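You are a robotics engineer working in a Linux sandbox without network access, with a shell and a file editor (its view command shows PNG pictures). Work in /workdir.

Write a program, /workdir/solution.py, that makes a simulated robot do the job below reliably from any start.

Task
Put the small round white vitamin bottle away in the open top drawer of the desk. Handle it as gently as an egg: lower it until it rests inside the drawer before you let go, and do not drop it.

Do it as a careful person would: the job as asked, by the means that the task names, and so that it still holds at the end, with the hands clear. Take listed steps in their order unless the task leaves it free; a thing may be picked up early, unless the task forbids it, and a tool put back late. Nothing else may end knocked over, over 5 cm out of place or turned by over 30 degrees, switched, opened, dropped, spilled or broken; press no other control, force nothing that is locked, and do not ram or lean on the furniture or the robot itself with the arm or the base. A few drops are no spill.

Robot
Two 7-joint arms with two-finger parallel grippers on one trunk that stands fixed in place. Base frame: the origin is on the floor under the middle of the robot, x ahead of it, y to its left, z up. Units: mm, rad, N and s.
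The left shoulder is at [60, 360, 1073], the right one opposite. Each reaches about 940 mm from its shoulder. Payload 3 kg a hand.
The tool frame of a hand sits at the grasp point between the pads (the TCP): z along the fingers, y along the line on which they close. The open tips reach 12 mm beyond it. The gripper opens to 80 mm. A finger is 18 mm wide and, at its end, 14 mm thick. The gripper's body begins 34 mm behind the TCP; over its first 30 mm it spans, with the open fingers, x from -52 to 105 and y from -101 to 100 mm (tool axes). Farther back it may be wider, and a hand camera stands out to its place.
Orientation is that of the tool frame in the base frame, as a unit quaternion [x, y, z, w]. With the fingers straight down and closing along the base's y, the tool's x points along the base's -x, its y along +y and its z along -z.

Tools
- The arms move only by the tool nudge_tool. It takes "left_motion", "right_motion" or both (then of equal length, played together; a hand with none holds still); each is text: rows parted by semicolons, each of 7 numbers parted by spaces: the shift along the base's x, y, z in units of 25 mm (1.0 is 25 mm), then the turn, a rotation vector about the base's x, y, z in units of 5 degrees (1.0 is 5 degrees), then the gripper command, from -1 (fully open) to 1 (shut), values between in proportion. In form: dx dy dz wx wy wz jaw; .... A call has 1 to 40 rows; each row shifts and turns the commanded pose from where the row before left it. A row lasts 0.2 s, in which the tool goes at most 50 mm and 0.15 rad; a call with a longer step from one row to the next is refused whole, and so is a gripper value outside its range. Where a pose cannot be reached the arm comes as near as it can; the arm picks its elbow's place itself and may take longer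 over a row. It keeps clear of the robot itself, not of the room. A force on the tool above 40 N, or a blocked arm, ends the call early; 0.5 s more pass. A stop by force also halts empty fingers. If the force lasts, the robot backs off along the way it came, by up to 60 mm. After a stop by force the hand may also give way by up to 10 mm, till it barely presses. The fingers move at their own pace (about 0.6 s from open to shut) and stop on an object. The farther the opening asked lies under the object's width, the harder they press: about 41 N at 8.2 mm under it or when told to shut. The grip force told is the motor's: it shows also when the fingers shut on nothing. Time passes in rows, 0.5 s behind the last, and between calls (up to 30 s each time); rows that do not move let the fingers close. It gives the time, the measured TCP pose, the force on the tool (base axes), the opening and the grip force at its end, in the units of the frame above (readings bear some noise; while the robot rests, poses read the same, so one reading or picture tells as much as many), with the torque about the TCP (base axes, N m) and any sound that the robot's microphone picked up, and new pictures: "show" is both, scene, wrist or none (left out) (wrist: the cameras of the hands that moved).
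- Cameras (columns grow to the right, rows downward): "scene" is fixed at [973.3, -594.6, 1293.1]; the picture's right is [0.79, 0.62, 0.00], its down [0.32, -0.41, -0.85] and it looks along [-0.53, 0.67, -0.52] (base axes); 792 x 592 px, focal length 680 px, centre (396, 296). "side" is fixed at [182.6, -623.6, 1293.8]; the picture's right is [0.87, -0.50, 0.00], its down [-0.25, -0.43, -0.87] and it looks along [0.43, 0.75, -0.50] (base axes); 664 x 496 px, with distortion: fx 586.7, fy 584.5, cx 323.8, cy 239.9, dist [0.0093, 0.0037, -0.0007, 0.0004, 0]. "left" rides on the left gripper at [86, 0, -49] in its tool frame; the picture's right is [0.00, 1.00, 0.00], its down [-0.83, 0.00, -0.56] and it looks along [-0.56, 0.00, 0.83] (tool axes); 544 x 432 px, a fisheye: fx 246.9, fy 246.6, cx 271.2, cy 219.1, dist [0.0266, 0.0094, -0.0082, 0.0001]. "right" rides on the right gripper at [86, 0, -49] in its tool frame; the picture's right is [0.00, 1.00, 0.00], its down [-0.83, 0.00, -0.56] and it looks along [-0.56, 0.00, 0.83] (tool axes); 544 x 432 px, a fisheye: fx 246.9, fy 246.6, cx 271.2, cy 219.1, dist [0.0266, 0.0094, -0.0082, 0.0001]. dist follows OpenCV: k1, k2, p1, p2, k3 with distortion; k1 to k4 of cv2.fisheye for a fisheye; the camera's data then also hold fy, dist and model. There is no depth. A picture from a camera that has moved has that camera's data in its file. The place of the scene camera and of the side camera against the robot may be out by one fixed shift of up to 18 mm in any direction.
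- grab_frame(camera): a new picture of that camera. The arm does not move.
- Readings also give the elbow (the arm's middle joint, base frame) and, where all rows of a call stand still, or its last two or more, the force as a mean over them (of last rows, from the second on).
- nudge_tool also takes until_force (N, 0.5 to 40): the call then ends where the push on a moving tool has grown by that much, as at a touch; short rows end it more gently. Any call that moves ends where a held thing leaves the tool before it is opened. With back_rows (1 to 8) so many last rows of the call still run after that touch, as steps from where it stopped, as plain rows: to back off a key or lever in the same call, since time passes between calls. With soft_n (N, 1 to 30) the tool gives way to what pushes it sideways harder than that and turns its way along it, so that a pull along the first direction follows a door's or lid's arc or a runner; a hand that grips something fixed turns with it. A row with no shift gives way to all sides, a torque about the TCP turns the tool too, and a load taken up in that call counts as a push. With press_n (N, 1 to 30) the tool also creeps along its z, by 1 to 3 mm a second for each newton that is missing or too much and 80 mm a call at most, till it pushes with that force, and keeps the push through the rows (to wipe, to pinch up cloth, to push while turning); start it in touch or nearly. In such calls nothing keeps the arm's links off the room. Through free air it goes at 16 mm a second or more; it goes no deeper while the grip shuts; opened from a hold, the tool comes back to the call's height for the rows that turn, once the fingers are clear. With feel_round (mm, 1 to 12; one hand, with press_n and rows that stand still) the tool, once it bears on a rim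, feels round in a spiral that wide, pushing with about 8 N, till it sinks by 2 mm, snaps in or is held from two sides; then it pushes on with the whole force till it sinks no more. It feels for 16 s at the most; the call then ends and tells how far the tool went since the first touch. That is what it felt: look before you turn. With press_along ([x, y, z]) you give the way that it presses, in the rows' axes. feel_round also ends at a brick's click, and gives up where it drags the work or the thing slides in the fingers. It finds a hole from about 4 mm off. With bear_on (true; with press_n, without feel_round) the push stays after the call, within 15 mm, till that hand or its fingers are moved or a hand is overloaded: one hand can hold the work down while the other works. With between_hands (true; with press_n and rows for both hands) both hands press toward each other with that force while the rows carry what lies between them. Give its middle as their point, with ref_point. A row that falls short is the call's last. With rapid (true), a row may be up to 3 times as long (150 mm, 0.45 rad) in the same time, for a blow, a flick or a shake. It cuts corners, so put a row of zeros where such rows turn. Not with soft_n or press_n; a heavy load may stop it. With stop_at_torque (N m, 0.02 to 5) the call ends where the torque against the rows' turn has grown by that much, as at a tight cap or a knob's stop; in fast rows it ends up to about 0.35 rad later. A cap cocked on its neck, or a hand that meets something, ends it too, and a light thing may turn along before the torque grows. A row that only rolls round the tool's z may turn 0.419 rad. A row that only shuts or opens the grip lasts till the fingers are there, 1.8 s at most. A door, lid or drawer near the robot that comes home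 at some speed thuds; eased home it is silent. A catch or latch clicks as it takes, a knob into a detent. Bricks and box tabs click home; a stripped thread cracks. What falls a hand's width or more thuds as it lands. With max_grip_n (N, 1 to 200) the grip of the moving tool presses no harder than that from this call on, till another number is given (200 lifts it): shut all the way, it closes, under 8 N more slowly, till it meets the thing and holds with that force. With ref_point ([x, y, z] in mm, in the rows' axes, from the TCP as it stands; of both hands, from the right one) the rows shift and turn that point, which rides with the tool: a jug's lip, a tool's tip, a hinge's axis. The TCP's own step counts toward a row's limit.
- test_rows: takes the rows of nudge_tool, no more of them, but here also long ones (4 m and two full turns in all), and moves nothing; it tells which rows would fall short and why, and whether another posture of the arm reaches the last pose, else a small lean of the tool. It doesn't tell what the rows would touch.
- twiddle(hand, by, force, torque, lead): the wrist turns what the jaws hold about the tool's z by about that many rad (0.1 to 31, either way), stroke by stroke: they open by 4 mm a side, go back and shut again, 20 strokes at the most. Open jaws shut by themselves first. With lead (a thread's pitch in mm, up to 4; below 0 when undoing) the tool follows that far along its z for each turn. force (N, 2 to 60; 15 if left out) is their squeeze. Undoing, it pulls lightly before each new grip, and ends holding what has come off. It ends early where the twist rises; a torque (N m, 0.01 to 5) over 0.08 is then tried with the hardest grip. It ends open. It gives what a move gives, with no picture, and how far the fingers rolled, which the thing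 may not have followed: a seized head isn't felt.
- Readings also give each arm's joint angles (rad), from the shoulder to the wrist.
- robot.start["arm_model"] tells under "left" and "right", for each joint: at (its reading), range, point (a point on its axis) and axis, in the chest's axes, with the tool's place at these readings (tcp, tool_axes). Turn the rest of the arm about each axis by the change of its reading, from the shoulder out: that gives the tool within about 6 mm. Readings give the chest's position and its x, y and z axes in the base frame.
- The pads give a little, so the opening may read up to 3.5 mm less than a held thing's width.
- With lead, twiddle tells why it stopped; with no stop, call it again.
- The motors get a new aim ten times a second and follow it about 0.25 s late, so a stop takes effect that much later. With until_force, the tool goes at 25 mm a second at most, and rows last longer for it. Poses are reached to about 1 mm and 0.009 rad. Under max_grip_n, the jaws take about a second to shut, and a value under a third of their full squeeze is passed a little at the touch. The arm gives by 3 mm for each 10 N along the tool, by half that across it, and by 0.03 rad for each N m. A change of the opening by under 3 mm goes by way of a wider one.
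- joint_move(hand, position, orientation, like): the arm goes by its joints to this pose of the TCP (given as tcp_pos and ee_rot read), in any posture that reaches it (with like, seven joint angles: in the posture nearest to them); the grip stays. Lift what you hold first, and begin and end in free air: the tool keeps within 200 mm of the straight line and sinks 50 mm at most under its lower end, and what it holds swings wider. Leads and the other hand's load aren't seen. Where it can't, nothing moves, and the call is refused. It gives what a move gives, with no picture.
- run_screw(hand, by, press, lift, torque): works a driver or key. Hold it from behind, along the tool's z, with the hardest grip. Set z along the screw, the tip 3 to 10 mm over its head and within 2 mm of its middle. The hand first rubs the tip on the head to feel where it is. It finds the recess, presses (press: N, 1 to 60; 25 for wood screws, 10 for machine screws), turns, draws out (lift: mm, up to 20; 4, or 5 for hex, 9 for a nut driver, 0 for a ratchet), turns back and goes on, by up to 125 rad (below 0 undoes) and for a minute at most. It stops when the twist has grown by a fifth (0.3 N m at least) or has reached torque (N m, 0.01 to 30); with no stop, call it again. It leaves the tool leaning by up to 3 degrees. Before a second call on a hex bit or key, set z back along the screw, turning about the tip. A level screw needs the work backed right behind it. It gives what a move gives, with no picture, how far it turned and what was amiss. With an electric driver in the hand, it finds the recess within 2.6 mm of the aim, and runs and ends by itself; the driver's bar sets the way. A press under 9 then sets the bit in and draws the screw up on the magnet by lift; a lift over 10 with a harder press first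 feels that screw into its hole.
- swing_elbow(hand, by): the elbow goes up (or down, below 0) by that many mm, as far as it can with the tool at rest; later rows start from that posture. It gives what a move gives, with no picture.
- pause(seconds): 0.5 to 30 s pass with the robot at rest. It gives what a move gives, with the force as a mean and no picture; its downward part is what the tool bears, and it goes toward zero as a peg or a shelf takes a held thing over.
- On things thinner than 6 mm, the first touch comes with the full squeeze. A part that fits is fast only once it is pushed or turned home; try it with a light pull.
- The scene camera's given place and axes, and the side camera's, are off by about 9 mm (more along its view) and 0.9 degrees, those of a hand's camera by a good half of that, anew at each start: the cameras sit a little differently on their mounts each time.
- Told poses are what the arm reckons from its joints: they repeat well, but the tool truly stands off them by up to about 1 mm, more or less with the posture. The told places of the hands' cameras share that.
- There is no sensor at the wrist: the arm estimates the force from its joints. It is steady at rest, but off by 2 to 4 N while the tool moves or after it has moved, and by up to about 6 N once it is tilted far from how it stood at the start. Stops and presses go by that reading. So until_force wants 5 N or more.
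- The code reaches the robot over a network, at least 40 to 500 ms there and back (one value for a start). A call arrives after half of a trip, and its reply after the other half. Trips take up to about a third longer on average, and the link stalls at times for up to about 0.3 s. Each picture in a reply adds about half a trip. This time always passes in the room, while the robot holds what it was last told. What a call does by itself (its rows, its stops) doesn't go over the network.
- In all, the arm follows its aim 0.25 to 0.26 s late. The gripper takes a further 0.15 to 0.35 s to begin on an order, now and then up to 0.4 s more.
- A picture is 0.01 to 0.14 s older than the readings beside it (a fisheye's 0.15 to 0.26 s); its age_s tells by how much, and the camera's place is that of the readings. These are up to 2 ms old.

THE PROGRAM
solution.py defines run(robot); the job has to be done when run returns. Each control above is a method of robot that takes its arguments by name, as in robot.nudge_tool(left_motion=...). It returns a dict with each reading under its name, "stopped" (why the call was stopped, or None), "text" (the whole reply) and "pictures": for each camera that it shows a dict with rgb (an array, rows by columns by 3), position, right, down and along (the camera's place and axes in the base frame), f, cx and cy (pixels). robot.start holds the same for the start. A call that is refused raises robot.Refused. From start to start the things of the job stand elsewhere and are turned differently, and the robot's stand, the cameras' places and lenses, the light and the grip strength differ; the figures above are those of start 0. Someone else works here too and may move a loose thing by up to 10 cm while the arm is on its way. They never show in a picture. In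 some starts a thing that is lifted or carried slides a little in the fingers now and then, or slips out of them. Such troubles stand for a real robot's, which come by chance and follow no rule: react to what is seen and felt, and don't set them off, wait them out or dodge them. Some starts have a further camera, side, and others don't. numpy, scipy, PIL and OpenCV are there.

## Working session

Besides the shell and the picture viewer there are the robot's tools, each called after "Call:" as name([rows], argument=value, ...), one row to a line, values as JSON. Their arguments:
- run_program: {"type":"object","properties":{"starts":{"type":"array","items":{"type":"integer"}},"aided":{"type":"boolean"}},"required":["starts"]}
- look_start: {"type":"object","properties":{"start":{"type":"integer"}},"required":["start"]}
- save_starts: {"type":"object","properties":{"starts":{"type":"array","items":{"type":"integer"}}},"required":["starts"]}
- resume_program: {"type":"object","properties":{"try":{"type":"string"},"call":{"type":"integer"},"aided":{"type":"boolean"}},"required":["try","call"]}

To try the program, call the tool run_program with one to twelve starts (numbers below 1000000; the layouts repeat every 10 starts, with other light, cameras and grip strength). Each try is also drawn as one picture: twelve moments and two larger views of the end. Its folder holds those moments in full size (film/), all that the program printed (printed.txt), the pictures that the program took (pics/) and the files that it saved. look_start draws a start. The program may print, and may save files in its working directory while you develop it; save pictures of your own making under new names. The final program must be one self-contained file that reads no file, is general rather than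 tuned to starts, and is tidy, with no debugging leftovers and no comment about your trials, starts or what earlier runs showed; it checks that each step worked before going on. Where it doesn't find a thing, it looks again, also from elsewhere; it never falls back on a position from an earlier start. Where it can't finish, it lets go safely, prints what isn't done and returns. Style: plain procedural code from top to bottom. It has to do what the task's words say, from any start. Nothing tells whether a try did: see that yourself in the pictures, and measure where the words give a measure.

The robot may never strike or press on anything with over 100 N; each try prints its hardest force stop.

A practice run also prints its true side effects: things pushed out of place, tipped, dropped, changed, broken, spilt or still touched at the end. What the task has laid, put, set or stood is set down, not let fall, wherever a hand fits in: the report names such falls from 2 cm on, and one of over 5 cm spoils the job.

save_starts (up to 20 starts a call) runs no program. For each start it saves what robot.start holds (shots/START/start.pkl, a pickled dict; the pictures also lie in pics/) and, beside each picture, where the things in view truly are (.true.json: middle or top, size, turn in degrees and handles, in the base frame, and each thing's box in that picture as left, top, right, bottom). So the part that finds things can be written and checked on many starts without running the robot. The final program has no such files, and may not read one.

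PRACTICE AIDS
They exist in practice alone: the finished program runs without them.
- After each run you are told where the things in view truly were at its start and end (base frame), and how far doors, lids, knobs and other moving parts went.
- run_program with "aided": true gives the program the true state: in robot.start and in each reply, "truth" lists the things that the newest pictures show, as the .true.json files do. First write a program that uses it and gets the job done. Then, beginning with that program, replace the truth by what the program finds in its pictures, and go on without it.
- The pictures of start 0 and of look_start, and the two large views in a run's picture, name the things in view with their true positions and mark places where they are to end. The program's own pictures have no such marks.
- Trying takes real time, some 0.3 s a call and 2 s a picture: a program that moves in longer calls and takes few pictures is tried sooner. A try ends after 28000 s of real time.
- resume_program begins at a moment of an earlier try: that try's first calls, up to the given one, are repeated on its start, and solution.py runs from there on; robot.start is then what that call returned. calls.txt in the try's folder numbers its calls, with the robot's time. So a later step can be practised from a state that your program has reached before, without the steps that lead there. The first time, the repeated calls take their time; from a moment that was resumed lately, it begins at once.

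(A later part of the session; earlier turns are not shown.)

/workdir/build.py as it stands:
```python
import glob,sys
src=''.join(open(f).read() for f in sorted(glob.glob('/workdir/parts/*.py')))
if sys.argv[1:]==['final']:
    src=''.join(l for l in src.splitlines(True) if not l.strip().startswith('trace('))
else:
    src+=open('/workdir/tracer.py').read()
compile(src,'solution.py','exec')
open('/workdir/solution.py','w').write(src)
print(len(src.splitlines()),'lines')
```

```bash
cd /workdir && cat parts/g_job.py
```

```text
# ---------------------------------------------------------------- finding things

def look_round(job):
    """Views from both hands at further places, one at a time."""
    for hand, inward in (("right", 1), ("left", -1)):
        park(job, OTHER[hand])
        for x, y, yaw, lean in ((450, 200, 0, 10), (550, 380, 30, 15), (480, -50, -30, 15)):
            place = np.array([x, SHOULDER[hand][1] + inward * y, TRAVEL_HEIGHT + 130])
            travel(job, hand, place, (inward * yaw, lean))
            yield [look(job, hand)]


def find_drawer(job):
    """The open drawer, from the hands' first pictures or else from further ones; or None."""
    first = [views[0] for views in job["views"].values()]
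    for views in itertools.chain([first], look_round(job)):
        drawer, score = max((search_drawer(view) for view in views), key=lambda f: f[1])
        trace("drawer", drawer, score)
        if score > DRAWER_FITS:
            return drawer
    return None


def find_bottle(job, first):
    """The foot of the bottle on the desk within reach, from these views or else from further ones; or None."""
    for views in itertools.chain([first], look_round(job)):
        for foot in bottles_on_desk(views):
            if to_drawer(job["drawer"], foot)[0] > job["drawer"][4] and plan_grip(job, foot):
                return foot
    return None


def set_mount(job, hand, mount):
    job["mount"][hand] = mount
    for view in job["views"][hand]:
        view["eye"], view["axes"] = mounted(view, mount)


def look_at(job, hand, point, back, height, turn, lean):
    """A view from a height over a point of the desk's level, that much back toward the shoulder."""
    toward = azimuth(hand, point)
    travel(job, hand, point - back * heading(toward) + height * UP, (toward + turn, lean))
    return look(job, hand)


def survey(job, hand, foot):
    """Views of the bottle. A hand's first survey also calibrates its camera and measures the drawer with it."""
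    if len(job["views"][hand]) > 1:
        return [look_at(job, hand, foot, 60, 240, 0, 10)]
    before_desk = from_drawer(job["drawer"], job["drawer"][4] - 150, 0, DESK_OVER_FLOOR)
    over_drawer = look_at(job, hand, before_desk, -70, 240, 0, -10)
    views = [look_at(job, hand, foot, *pose) for pose in ((70, 270, 45, -8), (70, 230, -45, 0), (40, 220, 0, 25))]
    job["views"][hand] += [over_drawer, *views]
    set_mount(job, hand, calibrate(job["views"][hand]))
    seen = locate(views, foot)
    if seen is not None:
        level, score = fit_bottle(views, seen, free_height=True)
        trace("level", level, score)
        if score > BOTTLE_FITS and abs(level[2] - DESK_HEIGHT) < 9:
            shift = over_drawer["axes"] @ UP * (DESK_HEIGHT - level[2])
            set_mount(job, hand, job["mount"][hand] + [*shift, 0, 0, 0])
    guess = scan_edge(over_drawer, job["drawer"], FRONT_EDGE, (120, 0, 0, 0), 10)
    drawer, score = fit_drawer(over_drawer, guess, ALL_EDGES)
    trace("mount", hand, job["mount"][hand], "drawer", drawer, score)
    if score > DRAWER_FITS:
        job["drawer"] = drawer
    return views


def locate(views, guess):
    """The bottle's foot by the last view and those earlier ones in which it stood there too; or None."""
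    foot, score = search_bottle(views[-1], np.array([guess[0], guess[1], DESK_HEIGHT]), 144)[0]
    trace("seen", foot, score)
    if score < BOTTLE_FITS:
        return None
    fits = [fit_bottle([view], foot, margins=(6, 3)) for view in views]
    agreeing = [view for view, (place, fit) in zip(views, fits)
                if fit > BOTTLE_FITS and np.linalg.norm(place - foot) < 7]
    foot, score = fit_bottle(agreeing or views[-1:], foot)
    trace("located", len(agreeing), foot, score, "free", fit_bottle(agreeing or views[-1:], foot, True)[0])
    return foot


# ---------------------------------------------------------------- handling the bottle

def close_on_lid(job, hand, foot):
    """Go down round the lid, see that it is between the fingers and close them. True if they hold it."""
    if not move(job, hand, foot + GRIP_HEIGHT * UP, step=5, until_force=BUMP_FORCE):
        return False
    yaw = job["attitude"][hand][0]
    seen, score = best_hold(look(job, hand), tcp(job, hand), yaw, np.array([0, 0, GRIP_HEIGHT, 0]), (9, 9, 3, 0))
    trace("between", seen, score)
    if score < BOTTLE_SHOWS or np.abs(seen[:2]).max() > 6:
        return False
    set_jaws(job, hand, OPEN_NARROW - 4)
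    set_jaws(job, hand, 0)
    if not holds_lid(job, hand):
        set_jaws(job, hand, OPEN_WIDE)
    return holds_lid(job, hand)


def take(job, hand, foot, attitude, views):
    """Grip the lid, if the bottle is still there, and note the hold. Gives its foot as last seen, or None."""
    yaw = attitude[0]
    travel(job, hand, np.array([foot[0], foot[1], TRAVEL_HEIGHT]), attitude)
    arrived = move(job, hand, foot + (GRIP_HEIGHT + HOVER) * UP, step=5, until_force=BUMP_FORCE)
    planned, foot = foot, locate(views + [look(job, hand)], foot)
    if foot is not None and np.linalg.norm(foot - planned) > 12:
        return foot
    if foot is None or not arrived or not close_on_lid(job, hand, foot):
        job["failed_yaws"].append(yaw)
        return foot
    view, here = look(job, hand), tcp(job, hand)
    job["held_at"] = np.array([(foot - here) @ heading(yaw), here[2] - foot[2]])
    seen, _ = best_hold(view, here, yaw, np.array([0, 0, job["held_at"][1], 0]), (4, 4, 0, 0))
    job["first_hold"], _ = best_hold(view, here, yaw, seen, (0, 0, 3, 3))
    job["hold"], job["first_depth"], job["failed_yaws"] = job["first_hold"], job["held_at"][1], []
    trace("hold", job["held_at"], job["hold"], _)
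    return foot


def measure_hold(job, hand, view):
    """Note how far ahead of the tool and how far below it the foot is, in case the bottle slid or swung."""
    here, yaw = tcp(job, hand), job["attitude"][hand][0]
    hold, score = best_hold(view, here, yaw, job["first_hold"] + [0, 0, 8, 0], (0, 3, 12, 14))
    if score > BOTTLE_SHOWS:
        slid = hold[2] - job["first_hold"][2]
        depth = job["first_depth"] + (slid if slid > 2 else 0)
        sight = hang(here, yaw, hold)[0] - view["eye"]
        foot = view["eye"] + sight * (here[2] - depth - view["eye"][2]) / sight[2]
        job["hold"], job["held_at"] = hold, np.array([(foot - here) @ heading(yaw), depth])
    trace("in hand", hold - job["first_hold"], score, job["held_at"])


def sticks_to_pad(job, hand):
    """Whether the lid has gone along with one of the opened fingers."""
    view, here, yaw = look(job, hand), tcp(job, hand), job["attitude"][hand][0]
    gap = job["now"][hand + "_grip_width"] / 2 - LID_R
    fits = [best_hold(view, here, yaw, job["hold"] + [0, side * gap, 0, 0], (0, 1, 3, 3))[1] for side in (0, -1, 1)]
    trace("pads", np.array(fits))
    return max(fits[1:]) > fits[0]


def carry(job, hand, foot, yaw=None, step=14.0, **options):
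    """Bring the held bottle's foot to a point. True if it got there and is still held."""
    last_yaw, lean = job["attitude"][hand]
    yaw = last_yaw if yaw is None else yaw
    target = foot - job["held_at"][0] * heading(yaw) + job["held_at"][1] * UP
    return move(job, hand, target, (yaw, lean), step=step, **options) and holds_lid(job, hand)


def carry_along(job, hand, feet, yaw):
    """Carry the bottle by way of points, passing each as near as the arm can. True if nothing happened."""
    for foot in feet:
        carry(job, hand, foot, yaw)
        if job["now"]["stopped"] or not holds_lid(job, hand):
            return False
    return True


def foot_height(job, hand):
    return tcp(job, hand)[2] - job["held_at"][1]


def lower(job, hand, spot):
    """Lower the bottle slowly till it is felt to rest. True if that is on the surface at the spot."""
    if carry(job, hand, spot + 16 * UP, step=5, until_force=BUMP_FORCE):
        carry(job, hand, spot - 7 * UP, step=0.7, until_force=TOUCH_FORCE)
    trace("touch", bool(job["now"]["stopped"]), foot_height(job, hand) - spot[2])
    if not job["now"]["stopped"] or not holds_lid(job, hand):
        return False
    if foot_height(job, hand) > spot[2] + RESTS_WITHIN:
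        measure_hold(job, hand, look(job, hand))
    return foot_height(job, hand) <= spot[2] + RESTS_WITHIN


def let_go(job, hand):
    """Open the fingers round the resting bottle and rise. A lid that clings to a pad is gripped lower first."""
    set_jaws(job, hand, OPEN_NARROW)
    for _ in range(4):
        if not sticks_to_pad(job, hand):
            break
        trace("SNAG")
        move(job, hand, tcp(job, hand) - max(job["held_at"][1] - GRIP_HEIGHT + 1, 1) * UP, step=0.7, until_force=10)
        set_jaws(job, hand, 0)
        measure_hold(job, hand, look(job, hand))
        set_jaws(job, hand, OPEN_NARROW)
    move(job, hand, tcp(job, hand) + HOVER * UP, step=5)


def stand_on_desk(job, hand, spot, yaw):
    """Carry the bottle low over the desk and stand it on a spot."""
    for _ in range(3):
        if holds_lid(job, hand) and carry_along(job, hand, [spot + CARRY * UP], yaw):
            measure_hold(job, hand, look(job, hand))
            if lower(job, hand, spot):
                let_go(job, hand)


def stand_in_drawer(job, hand):
    """Carry the bottle along the desk and over the drawer, and stand it on a bare place of its floor.

    True if it was set down there. Otherwise it is back over the desk, unless it slipped from the fingers.
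    """
    drawer = job["drawer"]
    yaw = drawer_yaw(hand, drawer, job["attitude"][hand][1])[1]
    side = np.clip(to_drawer(drawer, tcp(job, hand))[1], -30, 30)
    way = from_drawer(drawer, [drawer[4] + 35, LOOK_FROM], [side, 0], DESK_OVER_FLOOR + CARRY)
    offsets = (0, 0, -2, 2, -4, 4) if carry_along(job, hand, way, yaw) else ()
    for offset in offsets:
        carry(job, hand, from_drawer(drawer, LOOK_FROM, 0, PANEL_TOP), step=5, until_force=BUMP_FORCE)
        if job["now"]["stopped"] or not holds_lid(job, hand):
            break
        view = look(job, hand)
        measure_hold(job, hand, view)
        fitted, score = fit_drawer(view, drawer, SIDE_EDGES)
        trace("drawer", fitted, score)
        if score > DRAWER_FITS:
            drawer = job["drawer"] = fitted
        spot, room = free_spot(view, drawer)
        trace("spot", spot, room, to_drawer(drawer, spot))
        if room < BODY_R - 6:
            break
        spot = spot + offset * heading(drawer[3])
        if carry(job, hand, spot + PANEL_TOP * UP, step=8) and lower(job, hand, spot):
            let_go(job, hand)
            return True
        if not holds_lid(job, hand) or not carry(job, hand, spot + PANEL_TOP * UP, step=8):
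            break
    if holds_lid(job, hand):
        rise(job, hand, DESK_HEIGHT + CARRY + job["held_at"][1])
        carry_along(job, hand, way[:1], yaw)
    return False


def stands_in_drawer(job, hand):
    """Look into the drawer from above for the standing bottle."""
    drawer = job["drawer"]
    rise(job, hand, drawer[2] + DESK_OVER_FLOOR + 90)
    foot, score = search_bottle(look(job, hand), from_drawer(drawer, drawer[4] / 2, 0, 0), 99)[0]
    u, v, _ = to_drawer(drawer, foot)
    trace("final", foot, score, u, v)
    return score > 0.5 and 0 < u < drawer[4] and abs(v) < INNER_HALF


# ---------------------------------------------------------------- the job

def put_away(job):
    """Do the job. Gives None when it is done, else what is amiss."""
    job["drawer"] = find_drawer(job)
    if job["drawer"] is None:
        return "the open drawer was not found"
    views = [make_view(picture) for picture in job["robot"].start["pictures"].values()]
    foot = None
    for _ in range(8):
        if foot is None or plan_grip(job, foot) is None:
            foot = find_bottle(job, views)
        if foot is None:
            return "no bottle was found standing on the desk within reach"
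        hand = job["hand"] = plan_grip(job, foot)[0]
        park(job, OTHER[hand])
        views = survey(job, hand, foot)
        foot = locate(views, foot)
        if foot is None:
            views = views[-1:]
            continue
        job["clutter"] = desk_clutter(job["views"][hand] + views[-1:], job["drawer"], foot)
        plan = plan_grip(job, foot)
        trace("plan", foot, plan)
        if plan is None or plan[0] != hand:
            continue
        _, yaw, lean, direct = plan
        stopover = None if direct else plan_stopover(job, hand, lean, foot)
        if not direct and stopover is None:
            return "there is no free place on the desk from which the bottle gets into the drawer"
        foot, views = take(job, hand, foot, (yaw, lean), views), []
        if not holds_lid(job, hand):
            continue

        lifted = carry(job, hand, foot + CARRY * UP, step=5)
        set_down = lifted and direct and stand_in_drawer(job, hand)
        if lifted and not direct:
            stand_on_desk(job, hand, stopover, azimuth(hand, stopover))
        if holds_lid(job, hand):
            stand_on_desk(job, hand, foot, yaw)
            del job["views"][hand][1:]
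        if holds_lid(job, hand):
            break
        if to_drawer(job["drawer"], tcp(job, hand))[0] < job["drawer"][4] - BODY_R:
            if not stands_in_drawer(job, hand):
                return "the bottle has left the hand and is not seen standing in the drawer"
            return None if set_down else "the bottle stands in the drawer, but it slipped from the fingers"
        foot = tcp(job, hand) * [1, 1, 0] + DESK_HEIGHT * UP
        trace("again")
    return "the bottle could not be brought into the drawer"


def clear_hands(job):
    """Stand a bottle that is still held on whatever is under it, and take both hands up."""
    for hand in SHOULDER:
        if holds_lid(job, hand):
            move(job, hand, tcp(job, hand) - (DESK_OVER_FLOOR + 2 * CARRY) * UP, step=0.7, until_force=TOUCH_FORCE)
            let_go(job, hand)
        rise(job, hand, TRAVEL_HEIGHT)


def run(robot):
    hands = list(SHOULDER)
    job = {"robot": robot, "now": robot.start, "hand": None, "failed_yaws": [],
           "clutter": (np.zeros((0, 3)), np.zeros(0)),
           "opening": {hand: OPEN_WIDE for hand in hands},
           "attitude": {hand: (0, 0) for hand in hands},
           "mount": {hand: np.zeros(6) for hand in hands},
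           "views": {hand: [make_view(robot.start["pictures"][hand])] for hand in hands}}
    amiss = put_away(job)
    clear_hands(job)
    print(f"Not done: {amiss}." if amiss else "The bottle stands in the drawer.")
```

Call:
run_program(starts=[2000,2003], aided=true)

```text
start 2000: the program ran to its end; ended at 231 s after 83 calls; force stops 0; side effects: none; picture: runs/025_start2000/film.png
truly, at the start (base frame, mm): vitamin bottle middle [620.0, 141.0, 788.0], turned -164.0 degrees; top desk drawer top [711.0, -117.0, 567.0], turned -45.0 degrees; lid middle [620.0, 141.0, 830.0], turned -164.0 degrees; drinking straw middle [594.0, 508.0, 844.0], turned -47.0 degrees; plastic cup middle [612.0, 503.0, 820.0], turned -45.0 degrees; spare keycap middle [649.0, 403.0, 745.0], turned -10.0 degrees; ballpoint pen middle [600.0, 410.0, 746.0], turned 14.0 degrees; felt marker middle [584.0, 434.0, 746.0], turned -66.0 degrees; marker cap middle [633.0, 456.0, 747.0], turned -66.0 degrees; short pen middle [540.0, 476.0, 743.0], turned 73.0 degrees; laptop cable plug middle [856.0, 545.0, 918.0], turned -28.0 degrees; laptop control key middle [897.0, 531.0, 932.0], slid to -0.0 (shut 0.0, open 1.0); earbud case lid middle [508.0, 499.0, 751.0], turned to -0.0 degrees (shut 0.0, open 105.0); low c synth key middle [920.0, 324.0, 777.0], slid to -0.0 (shut 0.0, open 6.0); laptop function key middle [915.0, 521.0, 932.0], slid to -0.0 (shut 0.0, open 1.0); empty earbud case middle [508.0, 499.0, 744.0], turned -15.0 degrees
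truly, at the end (base frame, mm): vitamin bottle middle [620.0, 141.0, 788.0], turned -163.0 degrees; top desk drawer top [711.0, -117.0, 567.0], turned -45.0 degrees; lid middle [620.0, 141.0, 830.0], turned -163.0 degrees; drinking straw middle [594.0, 508.0, 844.0], turned -47.0 degrees; spare keycap middle [649.0, 403.0, 745.0], turned -10.0 degrees; ballpoint pen middle [600.0, 410.0, 746.0], turned 14.0 degrees; plastic cup middle [612.0, 503.0, 820.0], turned -45.0 degrees; felt marker middle [584.0, 434.0, 746.0], turned -66.0 degrees; earbud case lid middle [508.0, 499.0, 751.0], turned to -0.0 degrees (shut 0.0, open 105.0); empty earbud case middle [508.0, 499.0, 744.0], turned -15.0 degrees; marker cap middle [633.0, 456.0, 747.0], turned -66.0 degrees; short pen middle [540.0, 476.0, 743.0], turned 73.0 degrees; low c synth key middle [920.0, 324.0, 777.0], slid to -0.0 (shut 0.0, open 6.0); low d synth key middle [933.0, 307.0, 777.0], slid to -0.0 (shut 0.0, open 6.0); memory stick middle [557.0, 549.0, 745.0], turned 155.0 degrees; low e synth key middle [951.0, 297.0, 777.0], slid to -0.0 (shut 0.0, open 6.0)
truly, parts that move: laptop control key slides from 0 (shut) to 1 (open) mm: -0 at the start, -0 to -0 on the way, -0 at the end; earbud case lid turns from 0 (shut) to 105 (open) degrees: -0 at the start, -0 to -0 on the way, -0 at the end; low c synth key slides from 0 (shut) to 6 (open) mm: -0 at the start, -0 to -0 on the way, -0 at the end; laptop function key slides from 0 (shut) to 1 (open) mm: -0 at the start, -0 to -0 on the way, -0 at the end; top desk drawer slides from 0 (shut) to 290 (open) mm: 280 at the start, 280 to 280 on the way, 280 at the end; low d synth key slides from 0 (shut) to 6 (open) mm: -0 at the start, -0 to -0 on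 the way, -0 at the end; low e synth key slides from 0 (shut) to 6 (open) mm: -0 at the start, -0 to -0 on the way, -0 at the end; low f synth key slides from 0 (shut) to 6 (open) mm: -0 at the start, -0 to -0 on the way, -0 at the end
Not done: the bottle could not be brought into the drawer.

start 2003: the program ran to its end; ended at 240 s after 83 calls; force stops 0; side effects: none; picture: runs/025_start2003/film.png
truly, at the start (base frame, mm): vitamin bottle middle [825.0, 52.0, 788.0], turned 6.0 degrees; top desk drawer top [520.0, -236.0, 567.0], turned -90.0 degrees; desk mat middle [820.0, -550.0, 741.0], turned -90.0 degrees; top desk drawer middle [491.0, -236.0, 609.0], slid to 280.0 (shut 0.0, open 290.0)
truly, at the end (base frame, mm): vitamin bottle middle [825.0, 51.0, 788.0], turned 6.0 degrees; top desk drawer top [520.0, -236.0, 567.0], turned -90.0 degrees; lid middle [825.0, 51.0, 830.0], turned 6.0 degrees; spare keycap middle [844.0, 176.0, 745.0], turned -55.0 degrees; low c synth key middle [980.0, -72.0, 777.0], slid to -0.0 (shut 0.0, open 6.0); drinking straw middle [879.0, 289.0, 844.0], turned -92.0 degrees; plastic cup middle [888.0, 273.0, 820.0], turned -90.0 degrees; ballpoint pen middle [814.0, 216.0, 746.0], turned -31.0 degrees; low d synth key middle [977.0, -93.0, 777.0], slid to -0.0 (shut 0.0, open 6.0); marker cap middle [871.0, 225.0, 747.0], turned -111.0 degrees; laptop cable plug middle [1091.0, 131.0, 918.0], turned -73.0 degrees; low c sharp synth key middle [1008.0, -81.0, 781.0], slid to -0.0 (shut 0.0, open 6.0); laptop control key middle [1109.0, 91.0, 932.0], slid to -0.0 (shut 0.0, open 1.0); low e synth key middle [983.0, -113.0, 777.0], slid to -0.0 (shut 0.0, open 6.0); laptop function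 key middle [1115.0, 72.0, 932.0], slid to -0.0 (shut 0.0, open 1.0); felt marker middle [820.0, 244.0, 746.0], turned -111.0 degrees
truly, parts that move: top desk drawer slides from 0 (shut) to 290 (open) mm: 280 at the start, 280 to 280 on the way, 280 at the end; laptop control key slides from 0 (shut) to 1 (open) mm: -0 at the start, -0 to -0 on the way, -0 at the end; low c synth key slides from 0 (shut) to 6 (open) mm: -0 at the start, -0 to -0 on the way, -0 at the end; laptop function key slides from 0 (shut) to 1 (open) mm: -0 at the start, -0 to -0 on the way, -0 at the end; earbud case lid turns from 0 (shut) to 105 (open) degrees: -0 at the start, -0 to -0 on the way, -0 at the end; low d synth key slides from 0 (shut) to 6 (open) mm: -0 at the start, -0 to -0 on the way, -0 at the end; low c sharp synth key slides from 0 (shut) to 6 (open) mm: -0 at the start, -0 to -0 on the way, -0 at the end; low e synth key slides from 0 (shut) to 6 (open) mm: -0 at the start, -0 to -0 on the way, -0 at the end
Not done: the bottle could not be brought into the drawer.
```

```bash
cd /workdir && python build.py && cat tracer.py && cat rep.py && grep -c FAULT solution.py
```

```text
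903 lines


import sys
_T = {'n': 0}
def trace(*a, reply=None, options=None, picture=None, mark=None, truth=None, job=None):
    np.set_printoptions(precision=2, suppress=True, linewidth=200, legacy='1.25')
    if picture is not None:
        im = np.clip(picture, 0, 255).astype(np.uint8).copy()
        cv2.circle(im, (int(mark[1]), int(mark[0])), 50, (0, 255, 0), 1)
        _T['n'] += 1
        cv2.imwrite('gap%d.png' % _T['n'], im)
        return
    if truth is not None:
        T = {t['name']: t for t in truth.get('truth') or []}
        if 'vitamin bottle' not in T or 'lid' not in T: return
        h = a[0]; b = np.array(T['vitamin bottle']['centre']); ax = unit(np.array(T['lid']['centre']) - b); yaw = job['attitude'][h][0]
        f = b - 48 * ax - tcp(job, h)
        a = ('TRUE', b, 'rel', np.array([f @ heading(yaw), f @ heading(yaw + 90), -f[2], np.degrees(np.arcsin(ax @ heading(yaw)))]), T['vitamin bottle'].get('tilt'))
    if reply is not None:
        h = a[0]
        extra = [l for l in reply['text'].split('\n') if 'sound' in l or 'reach' in l or ':' not in l]
        a = ('   ', h[0], reply['time_s'], reply[h + '_tcp_pos'], 'F', reply.get(h + '_mean force', reply[h + '_force']), 'w', reply[h + '_grip_width'], reply[h + '_finger_force'], 'q', ','.join('%.1f' % q for q in reply[h + '_joint angles']), (reply['stopped'] or '')[:110], extra or '')
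    with open('trace.txt', 'a') as f:
        print(*[round(x, 2) if isinstance(x, float) else x for x in a], file=f)
import sys,glob,re
for d in sorted(glob.glob(f'/workdir/runs/{sys.argv[1]}_*')):
    try: L=open(d+'/trace.txt').read().splitlines()
    except Exception: print(d,'no trace'); continue
    o=[];Q=[]
    for l in L:
        w=l.split()
        if l.startswith('plan'): 
            m=re.search(r"\('(\w)\w+', (-?\d+)\S* (-?\d+), (\w)",l); t='P:'+','.join(m.groups()) if m else l
            if not o or not o[-1].startswith('P:'): o.append(t)
            else: o[-1]=t
        elif l.startswith('level'): o.append('lv'+re.findall(r'[\d.]+',l)[2])
        elif l.startswith('spot'): o.append('room%.1f u%.1f v%.0f'%tuple(float(x) for x in re.search(r'\] (\S+) \((\S+), (\S+),',l).groups()))
        elif l.startswith('touch'): o.append('T'+w[2]+('' if w[1]=='True' else '!'))
        elif l.startswith('in hand'):
            x=[float(v) for v in re.findall(r'-?[\d.]+',l)]
            if x[4]<.55 or abs(x[3])>3 or abs(x[2])>2: o.append('hold%s'%x)
        elif l.startswith('between'): o.append('btw'+w[-1])
        elif l.startswith('hold'): o.append('grip')
        elif l.startswith('final'): o.append('fin'+w[-3])
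        elif l.startswith('  off'):
            x=[float(v) for v in re.findall(r'-?[\d.]+',l)]
            if max(map(abs,x[:3]))>2.2 or x[3]>1.5: o.append('off%s'%x)
        elif l.startswith('    '):
            r=l[l.index(' q ')+1:].split(None,2); Q.append([float(x) for x in r[1].split(',')])
            if len(r)>2 and 'changed by as much' not in r[2]: o.append('<'+w[1]+' '+r[2][:160]+'>')
        elif w[0] not in('drawer','seen','located','mount','TRUE'): o.append(l[:80])
    print(d.split('/')[-1],' '.join(o),'| j3 %.1f j7 %.1f'%(max(abs(q[2]) for q in Q),min(q[6] for q in Q)))
0
```

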